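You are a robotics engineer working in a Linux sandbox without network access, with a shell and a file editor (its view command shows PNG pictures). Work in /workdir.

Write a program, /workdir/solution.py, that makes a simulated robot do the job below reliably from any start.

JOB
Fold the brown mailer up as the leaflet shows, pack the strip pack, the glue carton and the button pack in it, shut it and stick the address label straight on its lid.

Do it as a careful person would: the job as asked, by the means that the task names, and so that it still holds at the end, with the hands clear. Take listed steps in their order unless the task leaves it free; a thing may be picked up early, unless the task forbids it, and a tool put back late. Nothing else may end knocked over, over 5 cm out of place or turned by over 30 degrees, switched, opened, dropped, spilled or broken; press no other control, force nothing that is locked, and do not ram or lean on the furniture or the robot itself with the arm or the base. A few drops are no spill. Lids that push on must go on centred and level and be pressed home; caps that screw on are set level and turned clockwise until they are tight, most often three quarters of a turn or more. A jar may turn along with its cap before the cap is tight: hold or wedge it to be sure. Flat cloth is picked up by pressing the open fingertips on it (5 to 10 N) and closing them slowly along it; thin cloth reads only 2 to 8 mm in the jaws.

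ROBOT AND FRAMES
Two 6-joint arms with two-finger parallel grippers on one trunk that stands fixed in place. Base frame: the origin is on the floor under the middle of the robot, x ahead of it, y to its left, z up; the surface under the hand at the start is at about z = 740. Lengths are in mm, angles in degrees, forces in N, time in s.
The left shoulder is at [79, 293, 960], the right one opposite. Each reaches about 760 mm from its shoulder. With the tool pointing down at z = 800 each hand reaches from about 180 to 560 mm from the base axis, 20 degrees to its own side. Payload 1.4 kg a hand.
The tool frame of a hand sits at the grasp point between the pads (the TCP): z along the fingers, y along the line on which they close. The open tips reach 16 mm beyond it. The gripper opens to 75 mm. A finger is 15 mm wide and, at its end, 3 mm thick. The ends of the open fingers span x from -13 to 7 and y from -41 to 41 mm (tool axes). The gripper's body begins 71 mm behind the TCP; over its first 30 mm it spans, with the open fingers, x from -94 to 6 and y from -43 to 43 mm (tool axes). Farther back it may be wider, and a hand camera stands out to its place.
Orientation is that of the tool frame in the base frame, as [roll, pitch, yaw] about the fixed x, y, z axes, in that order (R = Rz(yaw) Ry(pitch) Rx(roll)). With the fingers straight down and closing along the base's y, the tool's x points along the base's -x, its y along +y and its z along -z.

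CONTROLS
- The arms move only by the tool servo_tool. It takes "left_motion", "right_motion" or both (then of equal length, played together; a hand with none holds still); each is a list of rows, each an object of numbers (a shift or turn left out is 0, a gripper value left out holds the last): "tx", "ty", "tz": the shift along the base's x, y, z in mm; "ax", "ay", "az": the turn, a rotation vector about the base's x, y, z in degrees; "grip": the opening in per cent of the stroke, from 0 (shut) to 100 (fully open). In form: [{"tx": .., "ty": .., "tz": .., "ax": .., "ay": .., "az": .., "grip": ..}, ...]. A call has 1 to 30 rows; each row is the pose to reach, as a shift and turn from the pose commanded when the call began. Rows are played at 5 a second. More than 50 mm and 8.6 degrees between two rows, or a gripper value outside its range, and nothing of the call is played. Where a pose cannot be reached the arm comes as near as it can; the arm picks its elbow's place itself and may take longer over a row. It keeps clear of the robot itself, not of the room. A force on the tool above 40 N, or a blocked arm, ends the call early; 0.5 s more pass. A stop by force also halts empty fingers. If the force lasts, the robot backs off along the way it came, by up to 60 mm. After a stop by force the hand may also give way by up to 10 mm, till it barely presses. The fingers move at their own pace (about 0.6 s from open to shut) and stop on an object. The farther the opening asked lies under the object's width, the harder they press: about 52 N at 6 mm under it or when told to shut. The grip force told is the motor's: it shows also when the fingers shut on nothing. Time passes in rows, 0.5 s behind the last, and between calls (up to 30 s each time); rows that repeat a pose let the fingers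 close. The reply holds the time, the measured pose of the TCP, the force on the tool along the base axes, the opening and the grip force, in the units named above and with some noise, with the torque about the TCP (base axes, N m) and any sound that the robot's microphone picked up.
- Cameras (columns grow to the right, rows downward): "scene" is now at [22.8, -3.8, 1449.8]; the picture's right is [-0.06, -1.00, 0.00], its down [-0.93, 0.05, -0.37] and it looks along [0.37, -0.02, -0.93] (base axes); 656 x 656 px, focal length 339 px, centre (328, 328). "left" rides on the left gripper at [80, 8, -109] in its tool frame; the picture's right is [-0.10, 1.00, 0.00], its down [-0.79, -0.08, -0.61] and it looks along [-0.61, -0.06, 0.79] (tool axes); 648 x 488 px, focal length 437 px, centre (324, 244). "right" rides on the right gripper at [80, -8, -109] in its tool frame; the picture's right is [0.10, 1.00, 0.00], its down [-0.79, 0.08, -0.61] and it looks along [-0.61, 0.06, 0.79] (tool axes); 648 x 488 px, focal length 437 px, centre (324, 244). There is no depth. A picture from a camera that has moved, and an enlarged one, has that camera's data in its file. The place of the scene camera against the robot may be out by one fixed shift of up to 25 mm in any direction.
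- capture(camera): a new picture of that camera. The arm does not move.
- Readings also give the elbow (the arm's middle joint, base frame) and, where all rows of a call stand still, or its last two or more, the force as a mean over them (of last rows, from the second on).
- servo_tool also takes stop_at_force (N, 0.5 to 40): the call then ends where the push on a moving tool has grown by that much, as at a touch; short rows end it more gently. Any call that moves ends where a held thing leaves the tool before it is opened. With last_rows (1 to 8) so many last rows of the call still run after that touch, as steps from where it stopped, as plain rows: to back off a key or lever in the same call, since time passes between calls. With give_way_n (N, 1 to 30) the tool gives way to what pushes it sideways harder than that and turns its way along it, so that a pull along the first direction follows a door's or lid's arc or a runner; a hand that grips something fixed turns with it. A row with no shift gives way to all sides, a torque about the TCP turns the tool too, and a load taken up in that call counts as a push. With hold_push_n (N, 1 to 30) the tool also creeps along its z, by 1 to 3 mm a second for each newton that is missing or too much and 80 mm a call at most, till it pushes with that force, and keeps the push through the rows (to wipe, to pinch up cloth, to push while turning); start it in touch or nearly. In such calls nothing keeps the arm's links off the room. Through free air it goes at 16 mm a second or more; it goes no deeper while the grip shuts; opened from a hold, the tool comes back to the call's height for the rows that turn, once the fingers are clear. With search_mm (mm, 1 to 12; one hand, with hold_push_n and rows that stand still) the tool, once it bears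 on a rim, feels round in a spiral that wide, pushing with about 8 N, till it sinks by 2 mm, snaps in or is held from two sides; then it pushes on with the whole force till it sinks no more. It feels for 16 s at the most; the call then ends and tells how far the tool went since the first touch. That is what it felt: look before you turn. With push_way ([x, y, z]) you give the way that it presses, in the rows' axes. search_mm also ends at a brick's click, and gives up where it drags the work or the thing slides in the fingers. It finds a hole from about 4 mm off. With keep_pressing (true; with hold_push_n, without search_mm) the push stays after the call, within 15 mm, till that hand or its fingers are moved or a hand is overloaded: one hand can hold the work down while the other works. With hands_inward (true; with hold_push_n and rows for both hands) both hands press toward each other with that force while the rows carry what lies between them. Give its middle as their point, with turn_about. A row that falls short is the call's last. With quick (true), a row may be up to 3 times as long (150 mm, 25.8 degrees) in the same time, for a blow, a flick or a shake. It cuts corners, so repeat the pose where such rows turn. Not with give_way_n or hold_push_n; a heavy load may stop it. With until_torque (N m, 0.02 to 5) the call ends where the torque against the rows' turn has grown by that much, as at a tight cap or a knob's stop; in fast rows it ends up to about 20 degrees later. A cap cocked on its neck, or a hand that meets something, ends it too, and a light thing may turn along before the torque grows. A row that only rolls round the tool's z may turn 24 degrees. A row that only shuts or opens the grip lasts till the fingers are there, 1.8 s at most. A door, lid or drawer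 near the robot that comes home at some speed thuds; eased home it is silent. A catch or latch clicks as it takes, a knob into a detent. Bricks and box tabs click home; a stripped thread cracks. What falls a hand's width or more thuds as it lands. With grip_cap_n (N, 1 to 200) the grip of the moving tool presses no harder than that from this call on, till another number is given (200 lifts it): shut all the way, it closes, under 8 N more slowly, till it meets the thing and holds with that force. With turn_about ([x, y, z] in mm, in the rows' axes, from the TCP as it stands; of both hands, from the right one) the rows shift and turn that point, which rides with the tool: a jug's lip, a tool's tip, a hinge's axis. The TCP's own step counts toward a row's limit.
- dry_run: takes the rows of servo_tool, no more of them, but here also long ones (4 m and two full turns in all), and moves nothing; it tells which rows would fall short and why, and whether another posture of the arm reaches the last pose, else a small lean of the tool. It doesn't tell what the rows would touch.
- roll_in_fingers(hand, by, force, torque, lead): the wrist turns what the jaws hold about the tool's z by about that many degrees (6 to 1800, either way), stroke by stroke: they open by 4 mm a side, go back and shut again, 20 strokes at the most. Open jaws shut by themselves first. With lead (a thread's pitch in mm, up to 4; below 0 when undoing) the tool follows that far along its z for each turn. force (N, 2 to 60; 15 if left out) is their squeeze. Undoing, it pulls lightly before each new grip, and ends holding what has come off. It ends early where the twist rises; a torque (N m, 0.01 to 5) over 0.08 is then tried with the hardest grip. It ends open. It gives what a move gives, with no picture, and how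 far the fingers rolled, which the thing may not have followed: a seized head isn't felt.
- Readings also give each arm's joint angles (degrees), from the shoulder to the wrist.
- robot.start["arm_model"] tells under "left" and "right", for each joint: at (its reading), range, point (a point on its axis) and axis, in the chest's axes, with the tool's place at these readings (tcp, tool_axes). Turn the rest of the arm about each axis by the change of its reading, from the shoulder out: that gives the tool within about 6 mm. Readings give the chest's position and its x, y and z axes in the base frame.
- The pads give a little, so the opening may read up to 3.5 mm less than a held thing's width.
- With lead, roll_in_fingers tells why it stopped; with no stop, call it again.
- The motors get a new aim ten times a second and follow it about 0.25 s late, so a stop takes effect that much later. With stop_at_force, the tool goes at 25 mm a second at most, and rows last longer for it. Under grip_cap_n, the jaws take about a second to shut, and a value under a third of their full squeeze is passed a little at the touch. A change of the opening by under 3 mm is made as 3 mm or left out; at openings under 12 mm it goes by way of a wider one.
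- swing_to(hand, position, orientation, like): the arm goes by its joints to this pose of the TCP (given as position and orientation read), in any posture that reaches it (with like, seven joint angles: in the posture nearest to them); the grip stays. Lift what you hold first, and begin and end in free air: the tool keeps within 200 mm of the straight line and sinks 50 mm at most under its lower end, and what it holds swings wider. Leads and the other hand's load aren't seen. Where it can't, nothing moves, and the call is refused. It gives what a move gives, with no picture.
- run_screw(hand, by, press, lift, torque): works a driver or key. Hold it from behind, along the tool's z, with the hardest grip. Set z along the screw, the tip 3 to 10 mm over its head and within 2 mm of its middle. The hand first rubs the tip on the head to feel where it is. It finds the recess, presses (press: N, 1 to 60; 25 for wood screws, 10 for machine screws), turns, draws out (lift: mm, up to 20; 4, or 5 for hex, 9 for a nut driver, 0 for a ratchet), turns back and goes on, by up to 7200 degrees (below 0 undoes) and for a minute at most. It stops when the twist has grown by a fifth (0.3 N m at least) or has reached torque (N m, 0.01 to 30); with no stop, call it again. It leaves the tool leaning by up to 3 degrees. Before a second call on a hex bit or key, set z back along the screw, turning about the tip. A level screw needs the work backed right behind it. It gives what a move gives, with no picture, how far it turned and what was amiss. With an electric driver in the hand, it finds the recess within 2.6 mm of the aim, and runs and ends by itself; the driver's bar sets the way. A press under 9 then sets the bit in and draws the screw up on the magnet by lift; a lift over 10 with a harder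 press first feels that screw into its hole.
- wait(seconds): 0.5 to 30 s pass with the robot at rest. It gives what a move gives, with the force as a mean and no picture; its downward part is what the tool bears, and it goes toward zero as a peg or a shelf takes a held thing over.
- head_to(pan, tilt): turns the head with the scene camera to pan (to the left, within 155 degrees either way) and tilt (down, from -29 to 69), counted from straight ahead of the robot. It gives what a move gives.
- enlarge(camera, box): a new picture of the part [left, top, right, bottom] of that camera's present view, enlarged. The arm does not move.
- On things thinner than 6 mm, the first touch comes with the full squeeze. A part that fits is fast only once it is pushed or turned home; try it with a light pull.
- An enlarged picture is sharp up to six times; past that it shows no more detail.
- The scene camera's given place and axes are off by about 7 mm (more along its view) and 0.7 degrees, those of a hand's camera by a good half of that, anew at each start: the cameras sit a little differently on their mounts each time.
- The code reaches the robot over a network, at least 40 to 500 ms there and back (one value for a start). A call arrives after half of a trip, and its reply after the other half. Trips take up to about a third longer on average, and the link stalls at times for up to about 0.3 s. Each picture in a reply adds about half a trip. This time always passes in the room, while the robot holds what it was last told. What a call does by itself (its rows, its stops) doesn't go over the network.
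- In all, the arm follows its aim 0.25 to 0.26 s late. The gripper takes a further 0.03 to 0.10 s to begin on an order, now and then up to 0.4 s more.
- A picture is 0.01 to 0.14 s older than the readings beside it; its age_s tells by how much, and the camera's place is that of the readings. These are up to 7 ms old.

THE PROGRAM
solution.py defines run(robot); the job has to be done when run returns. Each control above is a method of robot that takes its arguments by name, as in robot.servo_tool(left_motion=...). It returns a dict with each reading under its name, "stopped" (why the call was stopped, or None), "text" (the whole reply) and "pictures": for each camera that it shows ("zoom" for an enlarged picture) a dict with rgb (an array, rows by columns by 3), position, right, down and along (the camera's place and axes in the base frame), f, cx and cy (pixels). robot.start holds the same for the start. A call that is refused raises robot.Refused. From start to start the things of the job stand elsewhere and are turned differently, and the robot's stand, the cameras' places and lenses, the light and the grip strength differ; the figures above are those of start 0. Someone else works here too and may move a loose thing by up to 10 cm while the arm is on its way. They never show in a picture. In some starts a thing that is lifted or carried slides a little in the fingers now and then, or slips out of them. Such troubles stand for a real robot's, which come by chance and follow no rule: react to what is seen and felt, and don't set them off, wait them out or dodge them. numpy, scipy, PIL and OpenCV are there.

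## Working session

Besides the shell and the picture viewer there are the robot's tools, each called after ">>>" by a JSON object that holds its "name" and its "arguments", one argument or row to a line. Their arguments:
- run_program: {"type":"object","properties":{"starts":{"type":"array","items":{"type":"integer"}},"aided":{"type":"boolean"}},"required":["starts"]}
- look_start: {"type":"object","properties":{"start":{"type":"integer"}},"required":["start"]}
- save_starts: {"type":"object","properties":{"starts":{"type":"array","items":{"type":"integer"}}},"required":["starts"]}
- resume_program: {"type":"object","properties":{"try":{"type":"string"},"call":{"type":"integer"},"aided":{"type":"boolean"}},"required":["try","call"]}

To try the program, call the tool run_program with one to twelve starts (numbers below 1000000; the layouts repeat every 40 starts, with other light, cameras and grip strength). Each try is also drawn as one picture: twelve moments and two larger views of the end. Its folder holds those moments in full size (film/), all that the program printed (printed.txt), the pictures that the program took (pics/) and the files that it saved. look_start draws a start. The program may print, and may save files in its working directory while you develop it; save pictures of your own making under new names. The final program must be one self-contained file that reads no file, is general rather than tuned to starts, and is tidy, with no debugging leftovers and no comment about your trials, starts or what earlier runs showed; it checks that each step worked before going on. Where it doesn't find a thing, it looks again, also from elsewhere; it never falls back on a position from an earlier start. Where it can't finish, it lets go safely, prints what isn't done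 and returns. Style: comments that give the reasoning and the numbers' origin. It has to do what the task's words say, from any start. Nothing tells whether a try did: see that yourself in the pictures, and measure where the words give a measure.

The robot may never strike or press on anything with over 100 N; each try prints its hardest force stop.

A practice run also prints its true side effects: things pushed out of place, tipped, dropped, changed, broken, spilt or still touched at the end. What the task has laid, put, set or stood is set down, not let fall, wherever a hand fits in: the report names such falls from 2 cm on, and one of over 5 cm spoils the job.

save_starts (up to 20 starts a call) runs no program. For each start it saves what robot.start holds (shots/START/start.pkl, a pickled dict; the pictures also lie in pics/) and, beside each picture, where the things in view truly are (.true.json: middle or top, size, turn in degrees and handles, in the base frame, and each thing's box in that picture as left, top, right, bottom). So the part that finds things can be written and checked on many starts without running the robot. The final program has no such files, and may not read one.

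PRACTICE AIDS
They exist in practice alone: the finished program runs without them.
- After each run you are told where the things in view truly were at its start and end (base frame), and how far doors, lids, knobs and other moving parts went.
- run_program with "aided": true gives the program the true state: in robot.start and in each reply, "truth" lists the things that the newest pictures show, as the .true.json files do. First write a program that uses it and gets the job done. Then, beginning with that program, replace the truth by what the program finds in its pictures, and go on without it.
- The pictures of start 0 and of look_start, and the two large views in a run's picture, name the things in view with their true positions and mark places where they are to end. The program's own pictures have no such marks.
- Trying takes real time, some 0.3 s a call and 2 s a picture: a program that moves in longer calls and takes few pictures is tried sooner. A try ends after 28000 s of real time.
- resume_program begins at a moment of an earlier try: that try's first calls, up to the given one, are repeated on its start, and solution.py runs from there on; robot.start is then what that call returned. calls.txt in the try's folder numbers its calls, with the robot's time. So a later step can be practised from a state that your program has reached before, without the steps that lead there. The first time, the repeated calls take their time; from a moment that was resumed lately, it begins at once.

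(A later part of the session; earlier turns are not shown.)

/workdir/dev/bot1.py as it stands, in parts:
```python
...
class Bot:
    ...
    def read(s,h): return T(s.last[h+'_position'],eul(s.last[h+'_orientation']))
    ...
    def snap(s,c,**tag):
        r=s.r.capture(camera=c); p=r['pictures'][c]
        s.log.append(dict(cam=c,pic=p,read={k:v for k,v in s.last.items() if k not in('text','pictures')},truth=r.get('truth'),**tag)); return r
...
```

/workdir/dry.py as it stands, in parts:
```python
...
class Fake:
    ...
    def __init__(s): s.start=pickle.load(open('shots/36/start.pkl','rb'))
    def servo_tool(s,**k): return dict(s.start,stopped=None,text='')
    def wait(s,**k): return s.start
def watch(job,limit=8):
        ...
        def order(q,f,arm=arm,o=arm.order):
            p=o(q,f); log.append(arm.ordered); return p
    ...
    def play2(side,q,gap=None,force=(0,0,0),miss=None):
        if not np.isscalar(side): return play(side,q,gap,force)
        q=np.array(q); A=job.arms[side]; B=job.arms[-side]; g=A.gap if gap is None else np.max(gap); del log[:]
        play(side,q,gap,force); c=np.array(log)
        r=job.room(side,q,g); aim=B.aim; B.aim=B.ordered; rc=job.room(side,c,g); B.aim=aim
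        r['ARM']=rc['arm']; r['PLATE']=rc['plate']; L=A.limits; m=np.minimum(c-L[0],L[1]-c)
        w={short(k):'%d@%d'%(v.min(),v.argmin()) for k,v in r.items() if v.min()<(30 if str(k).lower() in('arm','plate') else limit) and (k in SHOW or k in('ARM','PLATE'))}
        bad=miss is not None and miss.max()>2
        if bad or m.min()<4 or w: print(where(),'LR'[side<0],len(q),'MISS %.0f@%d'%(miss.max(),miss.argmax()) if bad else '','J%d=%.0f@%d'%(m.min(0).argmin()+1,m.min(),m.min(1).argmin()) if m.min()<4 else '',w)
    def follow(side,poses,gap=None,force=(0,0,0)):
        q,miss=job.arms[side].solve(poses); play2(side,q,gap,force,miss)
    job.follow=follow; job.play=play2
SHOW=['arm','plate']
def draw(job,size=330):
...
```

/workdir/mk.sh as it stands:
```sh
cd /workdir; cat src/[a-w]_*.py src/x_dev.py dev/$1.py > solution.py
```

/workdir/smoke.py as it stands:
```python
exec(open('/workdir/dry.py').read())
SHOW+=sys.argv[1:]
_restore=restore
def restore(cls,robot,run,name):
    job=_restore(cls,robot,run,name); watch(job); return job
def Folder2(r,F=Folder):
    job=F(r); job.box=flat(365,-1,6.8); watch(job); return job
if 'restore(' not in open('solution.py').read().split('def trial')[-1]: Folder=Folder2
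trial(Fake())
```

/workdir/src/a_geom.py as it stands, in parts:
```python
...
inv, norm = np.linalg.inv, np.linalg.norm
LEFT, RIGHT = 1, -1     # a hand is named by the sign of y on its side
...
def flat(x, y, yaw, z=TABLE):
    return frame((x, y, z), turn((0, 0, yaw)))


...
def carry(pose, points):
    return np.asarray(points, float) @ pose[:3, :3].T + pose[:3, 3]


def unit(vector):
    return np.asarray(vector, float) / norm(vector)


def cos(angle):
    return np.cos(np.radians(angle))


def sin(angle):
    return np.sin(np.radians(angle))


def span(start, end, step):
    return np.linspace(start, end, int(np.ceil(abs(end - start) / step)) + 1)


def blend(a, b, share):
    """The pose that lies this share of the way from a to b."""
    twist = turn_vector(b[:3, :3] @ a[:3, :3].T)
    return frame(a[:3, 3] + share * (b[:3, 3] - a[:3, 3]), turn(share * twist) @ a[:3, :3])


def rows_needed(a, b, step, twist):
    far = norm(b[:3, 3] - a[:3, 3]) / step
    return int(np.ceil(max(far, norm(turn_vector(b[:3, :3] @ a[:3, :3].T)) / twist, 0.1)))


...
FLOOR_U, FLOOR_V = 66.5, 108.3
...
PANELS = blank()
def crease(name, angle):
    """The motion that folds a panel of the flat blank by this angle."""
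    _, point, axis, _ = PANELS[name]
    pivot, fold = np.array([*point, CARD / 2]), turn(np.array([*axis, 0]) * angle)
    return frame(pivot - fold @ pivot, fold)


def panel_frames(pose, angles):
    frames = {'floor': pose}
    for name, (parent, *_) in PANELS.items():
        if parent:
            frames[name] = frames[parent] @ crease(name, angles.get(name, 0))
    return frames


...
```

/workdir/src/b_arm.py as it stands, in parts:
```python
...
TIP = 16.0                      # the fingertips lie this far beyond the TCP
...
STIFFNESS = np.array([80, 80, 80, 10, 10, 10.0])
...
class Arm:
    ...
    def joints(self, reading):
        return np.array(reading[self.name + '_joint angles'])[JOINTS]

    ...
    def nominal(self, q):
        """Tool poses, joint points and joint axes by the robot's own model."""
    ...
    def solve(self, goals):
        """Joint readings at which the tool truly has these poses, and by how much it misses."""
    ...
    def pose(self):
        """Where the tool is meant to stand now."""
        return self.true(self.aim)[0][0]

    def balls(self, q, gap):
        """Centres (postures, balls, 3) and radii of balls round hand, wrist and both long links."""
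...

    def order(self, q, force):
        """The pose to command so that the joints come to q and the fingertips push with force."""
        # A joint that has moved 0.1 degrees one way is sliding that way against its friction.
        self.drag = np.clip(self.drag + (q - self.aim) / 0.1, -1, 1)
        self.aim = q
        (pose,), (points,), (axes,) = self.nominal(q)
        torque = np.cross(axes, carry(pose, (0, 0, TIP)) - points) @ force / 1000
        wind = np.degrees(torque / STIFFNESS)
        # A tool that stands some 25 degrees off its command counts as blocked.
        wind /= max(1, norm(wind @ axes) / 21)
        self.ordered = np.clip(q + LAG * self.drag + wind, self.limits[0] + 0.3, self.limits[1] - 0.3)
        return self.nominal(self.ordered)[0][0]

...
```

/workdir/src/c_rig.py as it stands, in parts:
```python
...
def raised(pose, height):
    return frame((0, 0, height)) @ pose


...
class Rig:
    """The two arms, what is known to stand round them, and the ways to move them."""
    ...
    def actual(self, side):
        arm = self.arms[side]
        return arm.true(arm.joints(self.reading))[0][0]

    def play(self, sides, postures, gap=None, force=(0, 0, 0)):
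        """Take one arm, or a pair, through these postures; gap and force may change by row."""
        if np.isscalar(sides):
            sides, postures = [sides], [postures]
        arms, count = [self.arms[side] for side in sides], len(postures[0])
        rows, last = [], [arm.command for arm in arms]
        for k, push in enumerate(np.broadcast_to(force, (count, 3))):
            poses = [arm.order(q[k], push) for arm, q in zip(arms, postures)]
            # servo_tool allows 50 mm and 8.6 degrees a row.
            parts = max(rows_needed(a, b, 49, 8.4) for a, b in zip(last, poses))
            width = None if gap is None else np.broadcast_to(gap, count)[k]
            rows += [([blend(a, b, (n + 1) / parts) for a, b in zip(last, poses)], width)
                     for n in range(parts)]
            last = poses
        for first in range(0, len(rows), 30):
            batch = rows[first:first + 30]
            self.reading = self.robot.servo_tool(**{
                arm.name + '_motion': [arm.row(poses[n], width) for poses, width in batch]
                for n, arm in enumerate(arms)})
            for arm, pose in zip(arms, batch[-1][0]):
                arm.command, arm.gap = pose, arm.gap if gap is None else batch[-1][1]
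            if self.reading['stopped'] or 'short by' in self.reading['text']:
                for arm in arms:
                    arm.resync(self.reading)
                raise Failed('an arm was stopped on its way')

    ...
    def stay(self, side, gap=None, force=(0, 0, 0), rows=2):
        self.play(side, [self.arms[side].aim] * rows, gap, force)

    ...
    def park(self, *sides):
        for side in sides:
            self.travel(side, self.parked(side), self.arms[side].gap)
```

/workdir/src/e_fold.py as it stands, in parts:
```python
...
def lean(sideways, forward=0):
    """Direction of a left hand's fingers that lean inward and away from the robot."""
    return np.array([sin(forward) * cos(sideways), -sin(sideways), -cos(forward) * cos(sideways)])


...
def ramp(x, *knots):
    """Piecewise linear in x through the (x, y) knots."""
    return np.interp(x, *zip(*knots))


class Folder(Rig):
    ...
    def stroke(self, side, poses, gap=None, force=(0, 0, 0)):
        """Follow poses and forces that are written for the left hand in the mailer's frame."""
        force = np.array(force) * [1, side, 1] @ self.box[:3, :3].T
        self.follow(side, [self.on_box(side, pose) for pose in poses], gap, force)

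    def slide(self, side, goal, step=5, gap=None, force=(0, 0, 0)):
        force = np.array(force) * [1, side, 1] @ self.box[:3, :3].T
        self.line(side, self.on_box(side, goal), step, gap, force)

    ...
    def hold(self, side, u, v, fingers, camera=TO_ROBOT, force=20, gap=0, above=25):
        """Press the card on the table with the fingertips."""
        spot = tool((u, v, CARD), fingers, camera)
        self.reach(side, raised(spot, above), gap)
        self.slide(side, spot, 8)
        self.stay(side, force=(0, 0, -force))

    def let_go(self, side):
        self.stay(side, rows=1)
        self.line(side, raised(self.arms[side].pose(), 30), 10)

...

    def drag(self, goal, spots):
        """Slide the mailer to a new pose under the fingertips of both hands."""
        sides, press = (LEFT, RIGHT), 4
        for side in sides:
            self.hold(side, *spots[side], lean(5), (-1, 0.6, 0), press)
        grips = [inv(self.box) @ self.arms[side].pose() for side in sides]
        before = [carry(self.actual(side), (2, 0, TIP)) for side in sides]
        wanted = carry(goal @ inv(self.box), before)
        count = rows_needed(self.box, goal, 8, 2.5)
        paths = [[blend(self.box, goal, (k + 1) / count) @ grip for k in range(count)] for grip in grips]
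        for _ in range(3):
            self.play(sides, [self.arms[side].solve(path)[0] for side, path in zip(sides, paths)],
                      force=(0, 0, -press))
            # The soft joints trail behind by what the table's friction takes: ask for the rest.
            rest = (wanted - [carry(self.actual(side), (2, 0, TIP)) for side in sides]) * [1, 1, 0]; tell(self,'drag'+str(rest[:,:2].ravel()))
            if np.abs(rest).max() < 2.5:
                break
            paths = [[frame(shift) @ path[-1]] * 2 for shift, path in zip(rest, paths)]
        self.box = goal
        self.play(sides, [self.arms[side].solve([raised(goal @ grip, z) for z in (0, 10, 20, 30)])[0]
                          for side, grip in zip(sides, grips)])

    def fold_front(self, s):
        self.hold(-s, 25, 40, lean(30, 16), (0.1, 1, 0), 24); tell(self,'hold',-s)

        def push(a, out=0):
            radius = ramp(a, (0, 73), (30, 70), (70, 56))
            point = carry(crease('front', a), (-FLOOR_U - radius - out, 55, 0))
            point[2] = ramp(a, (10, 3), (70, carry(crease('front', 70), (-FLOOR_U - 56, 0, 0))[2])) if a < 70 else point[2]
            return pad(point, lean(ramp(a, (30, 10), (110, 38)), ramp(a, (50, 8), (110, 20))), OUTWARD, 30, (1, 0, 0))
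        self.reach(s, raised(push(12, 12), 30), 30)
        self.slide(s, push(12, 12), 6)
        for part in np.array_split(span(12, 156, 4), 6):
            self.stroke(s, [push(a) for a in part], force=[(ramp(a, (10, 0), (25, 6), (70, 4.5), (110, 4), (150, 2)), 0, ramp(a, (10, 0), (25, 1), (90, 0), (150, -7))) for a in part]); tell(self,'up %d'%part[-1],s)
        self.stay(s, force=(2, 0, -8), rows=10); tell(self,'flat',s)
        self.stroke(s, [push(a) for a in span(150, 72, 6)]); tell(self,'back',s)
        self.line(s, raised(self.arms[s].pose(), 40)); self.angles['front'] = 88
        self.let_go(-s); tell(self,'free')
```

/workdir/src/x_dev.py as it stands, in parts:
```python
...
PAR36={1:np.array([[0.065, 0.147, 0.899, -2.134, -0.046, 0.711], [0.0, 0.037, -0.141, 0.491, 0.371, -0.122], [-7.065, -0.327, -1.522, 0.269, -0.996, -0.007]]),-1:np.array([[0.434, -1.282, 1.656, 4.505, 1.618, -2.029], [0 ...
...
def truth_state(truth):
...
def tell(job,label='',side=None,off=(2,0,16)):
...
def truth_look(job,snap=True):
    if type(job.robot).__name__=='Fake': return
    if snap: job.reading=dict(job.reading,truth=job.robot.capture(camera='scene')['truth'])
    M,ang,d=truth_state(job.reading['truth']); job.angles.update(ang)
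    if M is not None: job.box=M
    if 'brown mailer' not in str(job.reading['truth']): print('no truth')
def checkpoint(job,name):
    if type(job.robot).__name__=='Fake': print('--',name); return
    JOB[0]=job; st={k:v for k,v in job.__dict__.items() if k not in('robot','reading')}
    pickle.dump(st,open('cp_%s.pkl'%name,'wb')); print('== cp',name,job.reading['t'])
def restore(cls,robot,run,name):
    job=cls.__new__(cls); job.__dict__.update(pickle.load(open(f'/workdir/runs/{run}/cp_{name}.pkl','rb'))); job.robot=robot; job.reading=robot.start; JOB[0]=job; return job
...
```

>>> {"name": "resume_program", "arguments": {
  "try": "026_start36",
  "call": 3,
  "aided": true
}}

```text
start 36: the program ran to its end; ended at 50 s after 24 calls; force stops 0; side effects: none; picture: runs/033_start36/film.png
truly, at the start (base frame, mm): brown mailer middle [365.0, -1.0, 741.0], turned -83.0 degrees; strip pack middle [617.0, 342.0, 757.0], turned -90.0 degrees; brown mailer inside top [369.0, 0.0, 743.0], turned -83.0 degrees; glue carton middle [542.0, 343.0, 757.0], turned -90.0 degrees; button pack middle [467.0, 343.0, 757.0], turned -90.0 degrees; address label middle [374.0, -343.0, 815.0], turned -82.0 degrees; brown mailer right front ear middle [280.0, -147.0, 741.0], turned to -0.0 degrees (shut 90.0, open 0.0); brown mailer right outer wall middle [382.0, -145.0, 741.0], turned to 0.0 degrees (shut 90.0, open 0.0); brown mailer front wall middle [263.0, -13.0, 741.0], turned to 0.0 degrees (shut 90.0, open 0.0); brown mailer right wall top middle [387.0, -184.0, 741.0], turned to 0.0 degrees (shut 90.0, open 0.0); brown mailer right inner wall middle [391.0, -223.0, 741.0], turned to 0.0 degrees (shut 90.0, open 0.0); brown mailer right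 back ear middle [482.0, -123.0, 741.0], turned to 0.0 degrees (shut 90.0, open 0.0); brown mailer back wall middle [467.0, 11.0, 741.0], turned to -0.0 degrees (shut 90.0, open 0.0); brown mailer left front ear middle [248.0, 121.0, 741.0], turned to -0.0 degrees (shut 90.0, open 0.0); label feeder middle [406.0, -338.0, 777.0], turned -82.0 degrees; brown mailer left outer wall middle [348.0, 143.0, 741.0], turned to 0.0 degrees (shut 90.0, open 0.0)
truly, at the end (base frame, mm): brown mailer middle [351.0, -2.0, 741.0], turned -90.0 degrees; strip pack middle [617.0, 342.0, 757.0], turned -90.0 degrees; brown mailer inside top [355.0, -2.0, 743.0], turned -90.0 degrees; glue carton middle [542.0, 343.0, 757.0], turned -90.0 degrees; address label middle [374.0, -343.0, 815.0], turned -82.0 degrees; brown mailer back wall middle [454.0, -3.0, 742.0], turned to 0.0 degrees (shut 90.0, open 0.0); brown mailer front wall middle [248.0, -1.0, 742.0], turned to 0.2 degrees (shut 90.0, open 0.0); brown mailer left outer wall middle [352.0, 143.0, 742.0], turned to 0.1 degrees (shut 90.0, open 0.0); brown mailer right outer wall middle [350.0, -147.0, 742.0], turned to 0.2 degrees (shut 90.0, open 0.0); brown mailer left back ear middle [454.0, 132.0, 742.0], turned to 0.1 degrees (shut 90.0, open 0.0); brown mailer left front ear middle [250.0, 134.0, 742.0], turned to 0.1 degrees (shut 90.0, open 0.0); brown mailer right back ear middle [452.0, -138.0, 742.0], turned to 0.0 degrees (shut 90.0, open 0.0); brown mailer right front ear middle [248.0, -136.0, 742.0], turned to 0.0 degrees (shut 90.0, open 0.0); brown mailer left wall top middle [352.0, 183.0, 742.0], turned to -0.1 degrees (shut 90.0, open 0.0); brown mailer right wall top middle [349.0, -187.0, 742.0], turned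 to -0.1 degrees (shut 90.0, open 0.0); brown mailer lid middle [555.0, -4.0, 742.0], turned to -0.0 degrees (shut 90.0, open 0.0)
truly, parts that move: brown mailer right front ear turns from 90 (shut) to 0 (open) degrees: -0 at the start, -0 to -0 on the way, 0 at the end; brown mailer right outer wall turns from 90 (shut) to 0 (open) degrees: 0 at the start, 0 to 0.2 on the way, 0.2 at the end; brown mailer front wall turns from 90 (shut) to 0 (open) degrees: 0 at the start, 0 to 0.2 on the way, 0.2 at the end; brown mailer right wall top turns from 90 (shut) to 0 (open) degrees: 0 at the start, -0.1 to 0 on the way, -0.1 at the end; brown mailer right inner wall turns from 90 (shut) to 0 (open) degrees: 0 at the start, 0 to 0 on the way, 0 at the end; brown mailer right back ear turns from 90 (shut) to 0 (open) degrees: 0 at the start, 0 to 0 on the way, 0 at the end; brown mailer back wall turns from 90 (shut) to 0 (open) degrees: -0 at the start, -0 to -0 on the way, 0 at the end; brown mailer left front ear turns from 90 (shut) to 0 (open) degrees: -0 at the start, -0 to 0.1 on the way, 0.1 at the end
-- 70 10
13 hold [-4.6 -1.9 -2.5] box[365.   -0.8   6.9   0. ]
15 hand[321.   -8.7   5.9] [ 5.3 -2.6 -1.5] box[338.6  -3.    7.1   0. ]
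17 hand[330.4  -9.1  20. ] [14.5 -4.2 -1.5]
19 hand[365.3   0.5   8.5] [ 0.4  1.1 -2.6] box[361.6   1.8   3.9   0. ]
22 free  box[362.8   2.    3.6   0. ]
-- 0 10
26 hold [-0.   0.5 -2. ]
28 hand[316.6  -2.9   3.6] [ 3.6 -1.9 -1.4] box[330.   -1.    3.6   0. ]
31 hand[318.9  -1.6  18.2] [ 5.9 -0.8 -2. ]
33 hand[359.1   1.    4.2] [-3.8 -0.8 -2.5] box[356.2  -1.4   3.1   0. ]
35 free  box[357.8  -1.2   3.1   0. ]
-- 70 18
40 hold [-1.9 -0.4 -3. ]
43 hand[310.7  -5.5   2.3] [ 2.7 -1.7 -2.6] box[324.6  -6.    3.4   0. ]
45 hand[323.8  -8.6  15.7] [15.4 -5.5 -1.9]
47 hand[362.   -1.7   5. ] [ 4.1 -0.8 -3.2] box[350.6  -2.2  -0.3   0. ]
50 free
```

```bash
cd /workdir && cat > dev/f2.py <<'E'
def trial(robot):
    job=restore(Folder,robot,'026_start36','start'); s=1
    for gap,press,l,step,dx,dy in ((0,12,lean(0),10,-25,0),(0,12,lean(0),2.5,25,0),(0,12,lean(0,-12),10,0,12),(0,12,lean(12,0),10,0,-12)):
        print('--',gap,press,step)
        job.hold(s,0,0,l,(-1,0.5,0),press,gap)
        b0=job.box; grip=inv(b0)@job.arms[s].pose(); cur=b0; h0=carry(job.actual(s),(2,0,16)); m0=truth_state(job.reading['truth'])[0][:3,3]
        for k in range(1,5):
            goal=b0@flat(dx*k,dy*k,0,0); n=rows_needed(cur,goal,step,2.5); way=(goal[:3,3]-cur[:3,3]); way/=max(1,norm(way))
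            job.follow(s,[blend(cur,goal,(k+1)/n)@grip for k in range(n)],force=way*.4*press+[0,0,-press]); cur=goal
            h=carry(job.actual(s),(2,0,16)); m=truth_state(job.reading['truth'])[0][:3,3]; print(h-h0,(m-m0)[:2])
        job.let_go(s); truth_look(job,False)
E
sh mk.sh f2; sed -i 's/def servo_tool(s,\*\*k): return dict(s.start,/def servo_tool(s,**k): return dict(s.start,truth=[],/' dry.py
```

```text
(no output)
```

>>> {"name": "resume_program", "arguments": {
  "try": "026_start36",
  "call": 3,
  "aided": true
}}

```text
start 36: the program ran to its end; ended at 64 s after 36 calls; force stops 0; side effects: none; picture: runs/034_start36/film.png
truly, at the start (base frame, mm): brown mailer middle [365.0, -1.0, 741.0], turned -83.0 degrees; strip pack middle [617.0, 342.0, 757.0], turned -90.0 degrees; brown mailer inside top [369.0, 0.0, 743.0], turned -83.0 degrees; glue carton middle [542.0, 343.0, 757.0], turned -90.0 degrees; button pack middle [467.0, 343.0, 757.0], turned -90.0 degrees; address label middle [374.0, -343.0, 815.0], turned -82.0 degrees; brown mailer right front ear middle [280.0, -147.0, 741.0], turned to -0.0 degrees (shut 90.0, open 0.0); brown mailer right outer wall middle [382.0, -145.0, 741.0], turned to 0.0 degrees (shut 90.0, open 0.0); brown mailer front wall middle [263.0, -13.0, 741.0], turned to 0.0 degrees (shut 90.0, open 0.0); brown mailer right wall top middle [387.0, -184.0, 741.0], turned to 0.0 degrees (shut 90.0, open 0.0); brown mailer right inner wall middle [391.0, -223.0, 741.0], turned to 0.0 degrees (shut 90.0, open 0.0); brown mailer right back ear middle [482.0, -123.0, 741.0], turned to 0.0 degrees (shut 90.0, open 0.0); brown mailer back wall middle [467.0, 11.0, 741.0], turned to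 -0.0 degrees (shut 90.0, open 0.0); brown mailer left front ear middle [248.0, 121.0, 741.0], turned to -0.0 degrees (shut 90.0, open 0.0); label feeder middle [406.0, -338.0, 777.0], turned -82.0 degrees; brown mailer left outer wall middle [348.0, 143.0, 741.0], turned to 0.0 degrees (shut 90.0, open 0.0)
truly, at the end (base frame, mm): brown mailer middle [369.0, 1.0, 741.0], turned -82.0 degrees; strip pack middle [617.0, 342.0, 757.0], turned -90.0 degrees; brown mailer inside top [373.0, 2.0, 743.0], turned -82.0 degrees; glue carton middle [542.0, 343.0, 757.0], turned -90.0 degrees; address label middle [374.0, -343.0, 815.0], turned -82.0 degrees; brown mailer back wall middle [471.0, 16.0, 741.0], turned to 0.0 degrees (shut 90.0, open 0.0); brown mailer front wall middle [267.0, -14.0, 742.0], turned to 0.1 degrees (shut 90.0, open 0.0); brown mailer right outer wall middle [390.0, -142.0, 742.0], turned to 0.0 degrees (shut 90.0, open 0.0); brown mailer right back ear middle [489.0, -118.0, 742.0], turned to 0.2 degrees (shut 90.0, open 0.0); brown mailer left outer wall middle [348.0, 145.0, 741.0], turned to -0.0 degrees (shut 90.0, open 0.0); brown mailer right front ear middle [287.0, -147.0, 742.0], turned to 0.0 degrees (shut 90.0, open 0.0); brown mailer right wall top middle [395.0, -182.0, 742.0], turned to 0.0 degrees (shut 90.0, open 0.0); brown mailer left back ear middle [450.0, 149.0, 742.0], turned to 0.2 degrees (shut 90.0, open 0.0); brown mailer left front ear middle [249.0, 120.0, 742.0], turned to 0.0 degrees (shut 90.0, open 0.0); brown mailer left wall top middle [342.0, 184.0, 741.0], turned to 0.0 degrees (shut 90.0, open 0.0); brown mailer lid middle [571.0, 30.0, 741.0], turned to -0.0 degrees (shut 90.0, open 0.0)
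truly, parts that move: brown mailer right front ear turns from 90 (shut) to 0 (open) degrees: -0 at the start, -0 to -0 on the way, 0 at the end; brown mailer right outer wall turns from 90 (shut) to 0 (open) degrees: 0 at the start, 0 to 0.2 on the way, 0 at the end; brown mailer front wall turns from 90 (shut) to 0 (open) degrees: 0 at the start, 0 to 0.1 on the way, 0.1 at the end; brown mailer right wall top turns from 90 (shut) to 0 (open) degrees: 0 at the start, 0 to 0 on the way, 0 at the end; brown mailer right inner wall turns from 90 (shut) to 0 (open) degrees: 0 at the start, 0 to 0 on the way, 0 at the end; brown mailer right back ear turns from 90 (shut) to 0 (open) degrees: 0 at the start, 0 to 0.2 on the way, 0.2 at the end; brown mailer back wall turns from 90 (shut) to 0 (open) degrees: -0 at the start, -0 to -0 on the way, 0 at the end; brown mailer left front ear turns from 90 (shut) to 0 (open) degrees: -0 at the start, -0 to -0 on the way, 0 at the end
-- 0 12 10
[-19.5  -3.7   1. ] [-12.   -1.6]
[-43.8  -7.2   1.5] [-32.8  -4.6]
[-68.  -10.7   1.2] [-52.6  -6.8]
[-91.9 -14.2   1.3] [-72.   -9.6]
-- 0 12 2.5
[24.4  3.1 -0.4] [15.2  1.8]
[49.3  5.6 -0.4] [32.2  3.2]
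[74.7  9.1 -0.2] [51.   5.4]
[99.  11.2  0.4] [69.2  6.8]
-- 0 12 10
[1.4 7.4 0.4] [0.6 3.4]
[ 3.3 19.   0.2] [ 1.6 12.4]
[ 4.3 30.2  0.3] [ 2.6 21.4]
[ 4.7 41.3  0.4] [ 2.8 30. ]
-- 0 12 10
[ 0.2 -4.9  0.6] [ 0.2 -1.6]
[  1.8 -12.2   0.4] [ 2.  -7.8]
[  3.8 -22.6   0.4] [  3.2 -16. ]
[  5.6 -32.9  -0. ] [  4.8 -24.6]
```

```bash
cd /workdir
python3 - <<'E'
s=open('src/e_fold.py').read()
i=s.index('    def drag(self, goal, spots):'); j=s.index('    def fold_front(self, s):')
s=s[:i]+'''    def drag(self, goal, spots):
        """Slide the mailer to a new pose under the fingertips of both hands."""
        sides, press = (LEFT, RIGHT), 10
        for side in sides:
            self.hold(side, *spots[side], lean(5), (-0.3, 1, 0), press)
        grips = [inv(self.box) @ self.arms[side].pose() for side in sides]
        # The card follows only some 78 % of the fingers' way.
        count = rows_needed(self.box, goal, 8, 2.5)
        way = [blend(self.box, goal, share) for share in np.linspace(0, 1.28, count + 2)[1:]]
        forces = [0.45 * press * unit((way[-1] @ grip - self.box @ grip)[:3, 3]) - (0, 0, press)
                  for grip in grips]
        self.play(sides, [self.arms[side].solve([pose @ grip for pose in way])[0]
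                          for side, grip in zip(sides, grips)], force=np.array(forces)[:, None])
        self.box = goal
        self.play(sides, [self.arms[side].solve([raised(way[-1] @ grip, z) for z in (0, 10, 20, 30)])[0]
                          for side, grip in zip(sides, grips)])

'''+s[j:]
s=s.replace("self.hold(-s, 25, 40, lean(30, 16), (0.1, 1, 0), 24)","self.hold(-s, 20, 48, lean(26, 10), (0.1, 1, 0), 24)")
open('src/e_fold.py','w').write(s)
s=open('src/c_rig.py').read()
s=s.replace('''        for k, push in enumerate(np.broadcast_to(force, (count, 3))):
            poses = [arm.order(q[k], push) for arm, q in zip(arms, postures)]''','''        forces = np.broadcast_to(force, (len(arms), count, 3))
        for k in range(count):
            poses = [arm.order(q[k], push[k]) for arm, q, push in zip(arms, postures, forces)]''')
open('src/c_rig.py','w').write(s)
s=open('dry.py').read()
s=s.replace("if v.min()<(30 if str(k).lower() in('arm','plate') else limit) and (k in SHOW or k in('ARM','PLATE'))}","if v.min()<{'ARM':30,'PLATE':25,'arm':12,'plate':15,'table':-3}.get(k,limit if k in SHOW else 0) and k not in HIDE}")
s=s.replace("SHOW=['arm','plate']","SHOW=[]; HIDE=[]")
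open('dry.py','w').write(s)
E
cat > dev/f1.py <<'E'
def trial(robot):
    job=restore(Folder,robot,'032_start36','back'); job.box=flat(340.2,-9.9,-3.8)
    job.drag(flat(400,10,0),{1:(-10,150),-1:(-10,150)}); job.park(1,-1); truth_look(job); tell(job,'dragged'); checkpoint(job,'dragged')
    job.fold_front(1); job.park(1,-1); truth_look(job); tell(job,'end'); checkpoint(job,'front')
E
sh mk.sh f1; python3 smoke.py lid tuck back
```

```text
544 L 20  J4=2@3 {'lid': '-8@19', 'tuck': '-9@19', 'Lwin': '-5@19'}
544 L 4   {'lid': '-10@0', 'tuck': '-9@0', 'Lwin': '-11@2', 'Lout': '0@3'}
544 L 2   {'lid': '-10@0', 'tuck': '-7@0', 'Lwin': '-10@0', 'Lout': '0@0'}
544 R 22  J4=3@4 {'lid': '-5@21', 'tuck': '-7@21', 'Rwin': '-3@21'}
544 R 4   {'lid': '-7@1', 'tuck': '-7@0', 'Rwin': '-7@2'}
544 R 2   {'lid': '-7@0', 'tuck': '-5@0', 'Rwin': '-7@0'}
628 L 18  J4=2@14 {'lid': '-18@0', 'tuck': '-16@0', 'Lwin': '-10@0'}
628 R 21  J4=3@16 {'lid': '-20@0', 'tuck': '-28@0', 'Rwin': '-15@0'}
-- dragged
558 R 30  J4=2@7 {}
558 R 4   {'floor': '-1@3'}
558 R 2   {'floor': '-1@0'}
568 L 7   {'ARM': '26@5'}
572 R 1   {'floor': '-1@0'}
629 R 30  J4=2@22 {}
-- front
```

```bash
cd /workdir && sed -i 's/self.hold(side, \*spots\[side\], lean(5), (-0.3, 1, 0), press)/self.hold(side, *spots[side], lean(5, 10), (-0.3, 1, 0), press)/' src/e_fold.py && sed -i 's/(-10,150)/(-35,150)/g' dev/f1.py && sed -i 's/self.hold(-s, 20, 48, lean(26, 10)/self.hold(-s, 22, 52, lean(26, 10)/' src/e_fold.py && sed -i 's/m.min()<4/m.min()<1.5/g' dry.py && sh mk.sh f1; python3 smoke.py lid tuck back
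```

```text
544 L 4   {'Lout': '0@3'}
544 L 2   {'Lout': '0@0'}
-- dragged
558 R 4   {'floor': '-1@3'}
558 R 2   {'floor': '-1@0'}
572 R 1   {'floor': '-1@0'}
-- front
```

>>> {"name": "resume_program", "arguments": {
  "try": "032_start36",
  "call": 80,
  "aided": true
}}

```text
start 36: the program ran to its end; ended at 262 s after 30 calls; force stops 0; side effects: none; picture: runs/035_start36/film.png
truly, at the start (base frame, mm): brown mailer middle [365.0, -1.0, 741.0], turned -83.0 degrees; strip pack middle [617.0, 342.0, 757.0], turned -90.0 degrees; brown mailer inside top [369.0, 0.0, 743.0], turned -83.0 degrees; glue carton middle [542.0, 343.0, 757.0], turned -90.0 degrees; button pack middle [467.0, 343.0, 757.0], turned -90.0 degrees; address label middle [374.0, -343.0, 815.0], turned -82.0 degrees; brown mailer right front ear middle [280.0, -147.0, 741.0], turned to -0.0 degrees (shut 90.0, open 0.0); brown mailer right outer wall middle [382.0, -145.0, 741.0], turned to 0.0 degrees (shut 90.0, open 0.0); brown mailer front wall middle [263.0, -13.0, 741.0], turned to 0.0 degrees (shut 90.0, open 0.0); brown mailer right wall top middle [387.0, -184.0, 741.0], turned to 0.0 degrees (shut 90.0, open 0.0); brown mailer right inner wall middle [391.0, -223.0, 741.0], turned to 0.0 degrees (shut 90.0, open 0.0); brown mailer right back ear middle [482.0, -123.0, 741.0], turned to 0.0 degrees (shut 90.0, open 0.0); brown mailer back wall middle [467.0, 11.0, 741.0], turned to -0.0 degrees (shut 90.0, open 0.0); brown mailer left front ear middle [248.0, 121.0, 741.0], turned to -0.0 degrees (shut 90.0, open 0.0); label feeder middle [406.0, -338.0, 777.0], turned -82.0 degrees; brown mailer left outer wall middle [348.0, 143.0, 741.0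], turned to 0.0 degrees (shut 90.0, open 0.0)
truly, at the end (base frame, mm): brown mailer middle [416.0, 6.0, 741.0], turned -98.0 degrees; strip pack middle [617.0, 342.0, 757.0], turned -90.0 degrees; brown mailer inside top [419.0, 5.0, 743.0], turned -98.0 degrees; glue carton middle [542.0, 343.0, 757.0], turned -90.0 degrees; button pack middle [467.0, 343.0, 757.0], turned -90.0 degrees; address label middle [374.0, -343.0, 815.0], turned -82.0 degrees; label feeder middle [406.0, -338.0, 777.0], turned -82.0 degrees; brown mailer right inner wall middle [386.0, -216.0, 742.0], turned to 0.0 degrees (shut 90.0, open 0.0); brown mailer left inner wall middle [445.0, 228.0, 742.0], turned to -0.0 degrees (shut 90.0, open 0.0); brown mailer left front ear middle [341.0, 152.0, 765.0], turned to 0.0 degrees (shut 90.0, open 0.0); brown mailer right wall top middle [391.0, -177.0, 742.0], turned to 0.4 degrees (shut 90.0, open 0.0); brown mailer left wall top middle [440.0, 189.0, 742.0], turned to 0.2 degrees (shut 90.0, open 0.0); order picking board middle [542.0, 343.0, 744.0], turned -90.0 degrees; brown mailer right front ear middle [305.0, -116.0, 765.0], turned to 0.6 degrees (shut 90.0, open 0.0); brown mailer right lid wing middle [492.0, -130.0, 877.0], turned to 0.2 degrees (shut 90.0, open 0.0); brown mailer right outer wall middle [396.0, -138.0, 742.0], turned to 0.0 degrees (shut 90.0, open 0.0)
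truly, parts that move: brown mailer right front ear turns from 90 (shut) to 0 (open) degrees: -0 at the start, -0 to 0.7 on the way, 0.6 at the end; brown mailer right outer wall turns from 90 (shut) to 0 (open) degrees: 0 at the start, 0 to 3.6 on the way, 0 at the end; brown mailer front wall turns from 90 (shut) to 0 (open) degrees: 0 at the start, 0 to 78.6 on the way, 41 at the end; brown mailer right wall top turns from 90 (shut) to 0 (open) degrees: 0 at the start, -0.1 to 0.5 on the way, 0.4 at the end; brown mailer right inner wall turns from 90 (shut) to 0 (open) degrees: 0 at the start, -0.1 to 0 on the way, 0 at the end; brown mailer right back ear turns from 90 (shut) to 0 (open) degrees: 0 at the start, -29.7 to 0.1 on the way, -12.9 at the end; brown mailer back wall turns from 90 (shut) to 0 (open) degrees: -0 at the start, -0 to 149.4 on the way, 78.5 at the end; brown mailer left front ear turns from 90 (shut) to 0 (open) degrees: -0 at the start, -0.1 to 0.1 on the way, 0 at the end
211 dragged  box[402.    4.9  -1.6   0. ]
== cp dragged 210.8
222 hold [-10.5  -3.6  -8.4] back=80 lid=0
230 up 36 [-0.6  1.6  0.9] box[406.    4.6  -3.1   0. ] front=28
232 up 60 [-4.4  6.6 -2.9] box[412.2   5.2  -6.1   0. ] front=44
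234 up 84 [1.5 3.9 0.4] box[413.8   5.4  -6.6   0. ] front=70
236 up 108 [-9.7  4.1 -8. ] front=79
238 up 132 [-26.7   6.6 -21.2] front=76
240 up 156 [-36.5  12.1 -21.3]
243 flat [-36.6  12.6 -22. ]
247 back [-5.4  4.6 -4.7] box[415.6   6.   -7.7   0. ] front=55
251 free  front=41
261 end 
== cp front 261.4
```

```bash
cd /workdir
grep -n "capture" runs/035_start36/calls.txt | tail -3; python3 - <<'E'
s=open('src/e_fold.py').read()
i=s.index("        for part in np.array_split(span(12, 156, 4), 6):"); j=s.index("        self.stay(s, force=(2, 0, -8), rows=10)")
s=s[:i]+'''        for part in np.array_split(span(12, 80, 4), 2):
            self.stroke(s, [push(a) for a in part], force=[ramp(a, (10, 0), (30, 5), (80, 6)) * np.array([1, -0.35, 0.3]) for a in part]); tell(self,'up %d'%part[-1],s)
        truth_look(self,False)
        for part in np.array_split(span(84, 156, 4), 4):
            self.stroke(s, [push(a) for a in part], force=[7 * np.array([sin(a + 5), -0.3 * sin(a), cos(a + 5)]) for a in part]); tell(self,'up %d'%part[-1],s)
'''+s[j:]
s=s.replace("radius = ramp(a, (0, 73), (30, 70), (70, 56))\n","radius = 58\n").replace("""            point[2] = ramp(a, (10, 3), (70, carry(crease('front', 70), (-FLOOR_U - 56, 0, 0))[2])) if a < 70 else point[2]
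""","""            if a < 70:      # the wall's edge lies against the pad, 15 mm over its end
                point[::2] = -FLOOR_U - 73 * cos(a) - out, max(3, 73 * sin(a) - 14)
""").replace("point = carry(crease('front', a), (-FLOOR_U - radius - out, 55, 0))","point = carry(crease('front', a), (-FLOOR_U - radius, 55, 0))")
open('src/e_fold.py','w').write(s)
E
cat > dev/f1.py <<'E'
def trial(robot):
    job=restore(Folder,robot,'035_start36','dragged'); job.told={}; tell(job)
    job.fold_front(1); job.park(1,-1); truth_look(job); tell(job,'end'); checkpoint(job,'front')
E
sh mk.sh f1; python3 smoke.py lid tuck back
```

```text
80:80 178.1 s capture
91:91 211.1 s capture
110:110 261.7 s capture
558 R 4   {'floor': '-1@3'}
558 R 2   {'floor': '-1@0'}
569 L 9   {'ARM': '26@5'}
576 R 1   {'floor': '-1@0'}
-- front
```

```bash
cd /workdir && sed -i 's/self.hold(-s, 22, 52, lean(26, 10)/self.hold(-s, 18, 57, lean(26, 10)/' src/e_fold.py && sh mk.sh f1; python3 smoke.py lid tuck back
```

```text
558 R 4   {'floor': '-1@3'}
558 R 2   {'floor': '-1@0'}
576 R 1   {'floor': '-1@0'}
-- front
```

>>> {"name": "resume_program", "arguments": {
  "try": "035_start36",
  "call": 91,
  "aided": true
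}}

```text
start 36: the program ran to its end; ended at 263 s after 20 calls; force stops 0; side effects: none; picture: runs/036_start36/film.png
truly, at the start (base frame, mm): brown mailer middle [365.0, -1.0, 741.0], turned -83.0 degrees; strip pack middle [617.0, 342.0, 757.0], turned -90.0 degrees; brown mailer inside top [369.0, 0.0, 743.0], turned -83.0 degrees; glue carton middle [542.0, 343.0, 757.0], turned -90.0 degrees; button pack middle [467.0, 343.0, 757.0], turned -90.0 degrees; address label middle [374.0, -343.0, 815.0], turned -82.0 degrees; brown mailer right front ear middle [280.0, -147.0, 741.0], turned to -0.0 degrees (shut 90.0, open 0.0); brown mailer right outer wall middle [382.0, -145.0, 741.0], turned to 0.0 degrees (shut 90.0, open 0.0); brown mailer front wall middle [263.0, -13.0, 741.0], turned to 0.0 degrees (shut 90.0, open 0.0); brown mailer right wall top middle [387.0, -184.0, 741.0], turned to 0.0 degrees (shut 90.0, open 0.0); brown mailer right inner wall middle [391.0, -223.0, 741.0], turned to 0.0 degrees (shut 90.0, open 0.0); brown mailer right back ear middle [482.0, -123.0, 741.0], turned to 0.0 degrees (shut 90.0, open 0.0); brown mailer back wall middle [467.0, 11.0, 741.0], turned to -0.0 degrees (shut 90.0, open 0.0); brown mailer left front ear middle [248.0, 121.0, 741.0], turned to -0.0 degrees (shut 90.0, open 0.0); label feeder middle [406.0, -338.0, 777.0], turned -82.0 degrees; brown mailer left outer wall middle [348.0, 143.0, 741.0], turned to 0.0 degrees (shut 90.0, open 0.0)
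truly, at the end (base frame, mm): brown mailer middle [403.0, 5.0, 741.0], turned -92.0 degrees; strip pack middle [617.0, 342.0, 757.0], turned -90.0 degrees; brown mailer inside top [407.0, 5.0, 743.0], turned -92.0 degrees; glue carton middle [542.0, 343.0, 757.0], turned -90.0 degrees; button pack middle [467.0, 343.0, 757.0], turned -90.0 degrees; address label middle [374.0, -343.0, 815.0], turned -82.0 degrees; label feeder middle [406.0, -338.0, 777.0], turned -82.0 degrees; brown mailer left inner wall middle [410.0, 229.0, 742.0], turned to -0.0 degrees (shut 90.0, open 0.0); brown mailer right inner wall middle [396.0, -219.0, 742.0], turned to 0.0 degrees (shut 90.0, open 0.0); brown mailer left front ear middle [318.0, 143.0, 769.0], turned to 0.0 degrees (shut 90.0, open 0.0); brown mailer left wall top middle [408.0, 190.0, 742.0], turned to 0.4 degrees (shut 90.0, open 0.0); brown mailer right wall top middle [397.0, -180.0, 742.0], turned to 0.4 degrees (shut 90.0, open 0.0); brown mailer right front ear middle [310.0, -127.0, 769.0], turned to 0.6 degrees (shut 90.0, open 0.0); order picking board middle [542.0, 343.0, 744.0], turned -90.0 degrees; brown mailer left outer wall middle [407.0, 150.0, 741.0], turned to 0.0 degrees (shut 90.0, open 0.0); brown mailer right lid wing middle [489.0, -122.0, 878.0], turned to 0.2 degrees (shut 90.0, open 0.0)
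truly, parts that move: brown mailer right front ear turns from 90 (shut) to 0 (open) degrees: -0 at the start, -0 to 0.6 on the way, 0.6 at the end; brown mailer right outer wall turns from 90 (shut) to 0 (open) degrees: 0 at the start, 0 to 0 on the way, 0 at the end; brown mailer front wall turns from 90 (shut) to 0 (open) degrees: 0 at the start, 0 to 96.4 on the way, 50.7 at the end; brown mailer right wall top turns from 90 (shut) to 0 (open) degrees: 0 at the start, 0 to 0.5 on the way, 0.4 at the end; brown mailer right inner wall turns from 90 (shut) to 0 (open) degrees: 0 at the start, 0 to 0 on the way, 0 at the end; brown mailer right back ear turns from 90 (shut) to 0 (open) degrees: 0 at the start, -12.9 to 0 on the way, -12.9 at the end; brown mailer back wall turns from 90 (shut) to 0 (open) degrees: -0 at the start, -0 to 85.5 on the way, 80 at the end; brown mailer left front ear turns from 90 (shut) to 0 (open) degrees: -0 at the start, -0 to 0.1 on the way, 0 at the end
211   box[402.    4.9  -1.6   0. ]
220 hold [-10.4  -4.2  -8.5] back=80 Rbe=-13 front=14 Lbe=-13
229 up 44 [-0.4 -4.1  1.6] front=39
231 up 80 [ 19.2 -10.2  12.8] front=96
233 up 100 [42.  -9.8 27.4] front=51
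235 up 120 [25.5  1.4 10.3]
237 up 140 [14.3  3.1 -2. ]
238 up 156 [ -3.2   7.8 -12.5]
241 flat [-10.6  14.1 -21.1]
245 back [ 1.  -0.2 -0.8]
249 free 
262 end 
== cp front 262.4
```

```bash
cd /workdir
python3 - <<'E'
s=open('src/b_arm.py').read()
s=s.replace('''    def order(self, q, force):''','''    def levers(self, q):
        """Metres that the fingertips move for a radian of each joint, and the joints' axes."""
        (pose,), (points,), (axes,) = self.nominal(q)
        return np.cross(axes, carry(pose, (0, 0, TIP)) - points) / 1000, axes

    def give(self, way):
        """Millimetres by which a newton along this direction holds the fingertips back."""
        return 1000 * np.sum((self.levers(self.aim)[0] @ way) ** 2 / STIFFNESS)

    def order(self, q, force):''')
s=s.replace('''        (pose,), (points,), (axes,) = self.nominal(q)
        torque = np.cross(axes, carry(pose, (0, 0, TIP)) - points) @ force / 1000
        wind = np.degrees(torque / STIFFNESS)
''','''        levers, axes = self.levers(q)
        wind = np.degrees(levers @ force / STIFFNESS)
''')
open('src/b_arm.py','w').write(s)
s=open('src/e_fold.py').read()
s=s.replace('''    def slide(self, side, goal,''','''    def push(self, side, poses, ways, load, most, gap=None, extra=(0, 0, 0), rows=4):
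        """A stroke against a crease. The arm is so soft that a newton holds it back by up to 8 mm,
        so the load along `ways` is learnt from the lag every few rows and made up for."""
        arm, ways = self.arms[side], np.array(ways, float)
        extra = np.broadcast_to(extra, ways.shape)
        for part in np.array_split(np.arange(len(poses)), np.ceil(len(poses) / rows)):
            self.stroke(side, [poses[k] for k in part], gap, load * ways[part] + extra[part])
            way = self.box[:3, :3] @ (ways[part[-1]] * [1, side, 1])
            lag = (carry(arm.pose(), (0, 0, TIP)) - carry(self.actual(side), (0, 0, TIP))) @ way
            load = np.clip(load + 0.8 * lag / arm.give(way), 0, most); tell(self,'load %.1f'%load,side)
        return load

    def slide(self, side, goal,''')
i=s.index("        for part in np.array_split(span(12, 80, 4), 2):"); j=s.index("        self.stroke(s, [push(a) for a in span(150, 72, 6)])")
s=s[:i]+'''        arc = span(12, 76, 4)
        load = self.push(s, [push(a) for a in arc], [(sin(max(a, 70)), 0, cos(max(a, 70))) for a in arc], 1.5, 7)
        truth_look(self,False)
        arc = np.r_[span(80, 156, 4), [156] * 4]
        self.push(s, [push(a) for a in arc], [(sin(a + 8), 0, cos(a + 8)) for a in arc], load, 11)
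'''+s[j:]
s=s.replace("(0.1, 1, 0), 24); tell(self,'hold',-s)","(0.1, 1, 0), 24); tell(self,'hold',-s); snap(self)")
open('src/e_fold.py','w').write(s)
s=open('src/x_dev.py').read()
s=s.replace("def checkpoint(",'''def snap(job,name='snap',camera='scene'):
    if type(job.robot).__name__=='Fake': return
    r=job.robot.capture(camera=camera); job.reading=dict(job.reading,truth=r.get('truth')); p=r['pictures'][camera]
    pickle.dump((p,job.reading,job.box,job.angles),open('%s_%d.pkl'%(name,job.reading['t']),'wb'))
def checkpoint(''')
open('src/x_dev.py','w').write(s)
E
sh mk.sh f1; python3 smoke.py lid tuck back
```

```text
578 R 4   {'floor': '-1@3'}
578 R 2   {'floor': '-1@0'}
595 R 1   {'floor': '-1@0'}
-- front
```

>>> {"name": "resume_program", "arguments": {
  "try": "035_start36",
  "call": 91,
  "aided": true
}}

```text
start 36: the program ran to its end; ended at 267 s after 25 calls; force stops 0; side effects: none; picture: runs/037_start36/film.png
truly, at the start (base frame, mm): brown mailer middle [365.0, -1.0, 741.0], turned -83.0 degrees; strip pack middle [617.0, 342.0, 757.0], turned -90.0 degrees; brown mailer inside top [369.0, 0.0, 743.0], turned -83.0 degrees; glue carton middle [542.0, 343.0, 757.0], turned -90.0 degrees; button pack middle [467.0, 343.0, 757.0], turned -90.0 degrees; address label middle [374.0, -343.0, 815.0], turned -82.0 degrees; brown mailer right front ear middle [280.0, -147.0, 741.0], turned to -0.0 degrees (shut 90.0, open 0.0); brown mailer right outer wall middle [382.0, -145.0, 741.0], turned to 0.0 degrees (shut 90.0, open 0.0); brown mailer front wall middle [263.0, -13.0, 741.0], turned to 0.0 degrees (shut 90.0, open 0.0); brown mailer right wall top middle [387.0, -184.0, 741.0], turned to 0.0 degrees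 (shut 90.0, open 0.0); brown mailer right inner wall middle [391.0, -223.0, 741.0], turned to 0.0 degrees (shut 90.0, open 0.0); brown mailer right back ear middle [482.0, -123.0, 741.0], turned to 0.0 degrees (shut 90.0, open 0.0); brown mailer back wall middle [467.0, 11.0, 741.0], turned to -0.0 degrees (shut 90.0, open 0.0); brown mailer left front ear middle [248.0, 121.0, 741.0], turned to -0.0 degrees (shut 90.0, open 0.0); label feeder middle [406.0, -338.0, 777.0], turned -82.0 degrees; brown mailer left outer wall middle [348.0, 143.0, 741.0], turned to 0.0 degrees (shut 90.0, open 0.0)
truly, at the end (base frame, mm): brown mailer middle [412.0, 8.0, 741.0], turned -97.0 degrees; strip pack middle [617.0, 342.0, 757.0], turned -90.0 degrees; brown mailer inside top [416.0, 8.0, 743.0], turned -97.0 degrees; glue carton middle [542.0, 343.0, 757.0], turned -90.0 degrees; button pack middle [467.0, 343.0, 757.0], turned -90.0 degrees; address label middle [374.0, -343.0, 815.0], turned -82.0 degrees; label feeder middle [406.0, -338.0, 777.0], turned -82.0 degrees; brown mailer right inner wall middle [386.0, -214.0, 742.0], turned to 0.0 degrees (shut 90.0, open 0.0); brown mailer left inner wall middle [438.0, 231.0, 742.0], turned to -0.0 degrees (shut 90.0, open 0.0); brown mailer left front ear middle [352.0, 151.0, 776.0], turned to -9.1 degrees (shut 90.0, open 0.0); brown mailer right wall top middle [391.0, -175.0, 742.0], turned to 0.4 degrees (shut 90.0, open 0.0); brown mailer left wall top middle [434.0, 192.0, 742.0], turned to 0.3 degrees (shut 90.0, open 0.0); order picking board middle [542.0, 343.0, 744.0], turned -90.0 degrees; brown mailer right front ear middle [320.0, -116.0, 776.0], turned to -9.1 degrees (shut 90.0, open 0.0); brown mailer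 right lid wing middle [489.0, -126.0, 878.0], turned to 0.2 degrees (shut 90.0, open 0.0); brown mailer left outer wall middle [429.0, 152.0, 742.0], turned to 0.0 degrees (shut 90.0, open 0.0)
truly, parts that move: brown mailer right front ear turns from 90 (shut) to 0 (open) degrees: -0 at the start, -25.3 to 0.6 on the way, -9.1 at the end; brown mailer right outer wall turns from 90 (shut) to 0 (open) degrees: 0 at the start, 0 to 0 on the way, 0 at the end; brown mailer front wall turns from 90 (shut) to 0 (open) degrees: 0 at the start, 0 to 146.1 on the way, 80.9 at the end; brown mailer right wall top turns from 90 (shut) to 0 (open) degrees: 0 at the start, 0 to 0.5 on the way, 0.4 at the end; brown mailer right inner wall turns from 90 (shut) to 0 (open) degrees: 0 at the start, 0 to 0 on the way, 0 at the end; brown mailer right back ear turns from 90 (shut) to 0 (open) degrees: 0 at the start, -12.9 to 0 on the way, -12.9 at the end; brown mailer back wall turns from 90 (shut) to 0 (open) degrees: -0 at the start, -0 to 80 on the way, 79.1 at the end; brown mailer left front ear turns from 90 (shut) to 0 (open) degrees: -0 at the start, -25.3 to 0.1 on the way, -9.1 at the end
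211   box[402.    4.9  -1.6   0. ]
220 hold [-10.9  -4.1  -8.8] back=80 Rbe=-13 front=14 Lbe=-13
228 load 1.5 [ 0.1 -1.9  0.4] front=19
230 load 1.9 [-4.2 -2.6 -2. ] front=31
231 load 2.9 [-8.6 -1.4 -4. ] box[403.2   5.6  -2.1   0. ] front=39
233 load 4.0 [-10.6   4.4  -6.2] box[407.8   7.   -4.5   0. ] front=43
234 load 4.4 [-5.4  1.8 -0. ] front=64
236 load 4.0 [ 5.1 -1.3  6.1] box[412.    8.4  -6.8   0. ] front=91
237 load 2.9 [ 8.7 -1.7  5.5] front=110
239 load 2.3 [ 7.5 -2.4  5.8] front=124
240 load 3.2 [-3.1 -2.9  0.5] front=134
242 load 5.8 [-6.  -2.8  7. ] front=143 Lfe=-16 Rfe=-16
244 load 7.8 [-4.3 -2.7  5.3] front=146 Lfe=-25 Rfe=-25
247 back [-0.2 -0.4 -1.2] front=81 Lfe=-9 Rfe=-9
251 free 
267 end 
== cp front 266.6
```

```bash
cd /workdir && cat > over.py <<'E'
# over.py RUN file.pkl [l t r b] [scale]: picture with model overlay
exec(open('/workdir/dry.py').read()); import glob
run=sorted(glob.glob('runs/%s*'%sys.argv[1]))[-1]; f=sorted(glob.glob(run+'/*'+sys.argv[2]+'*.pkl'))[0]
p,rd,box,ang=pickle.load(open(f,'rb')); job=Folder(Fake())
for s in (1,-1): job.arms[s].error=PAR36[s]
b=[int(a) for a in sys.argv[3:7]] or [0,0,650,650]; k=float(sys.argv[7]) if len(sys.argv)>7 else 1
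im=cv2.resize(p['rgb'][b[1]:b[3],b[0]:b[2],::-1],None,fx=k,fy=k,interpolation=cv2.INTER_CUBIC); raw=im.copy()
R=np.array([p['right'],p['down'],p['along']]); C=np.array(p['position'])
def pr(P):
    c=(P-C)@R.T; return (c[...,:2]/c[...,2:]*p['f']+[p['cx'],p['cy']]-b[:2])*k,p['f']*k/c[...,2]
for s,A in job.arms.items():
    c,r=A.balls(A.joints(rd),rd[A.name+'_finger_gap']); uv,sc=pr(c[0])
    for q,rr in zip(uv,r*sc): cv2.circle(im,tuple(q.astype(int).tolist()),int(rr),(0,255,255),1)
for n,F in panel_frames(box,ang).items():
    P=PANELS[n][3]; cv2.polylines(im,[pr(carry(F,np.c_[P,np.full(len(P),1.4)]))[0].astype('i4')],True,(0,255,0),1)
cv2.imwrite('v/m.png',np.hstack([raw,im]))
E
python3 over.py 037 snap 250 130 520 400 2.2
```

```text
(no output)
```

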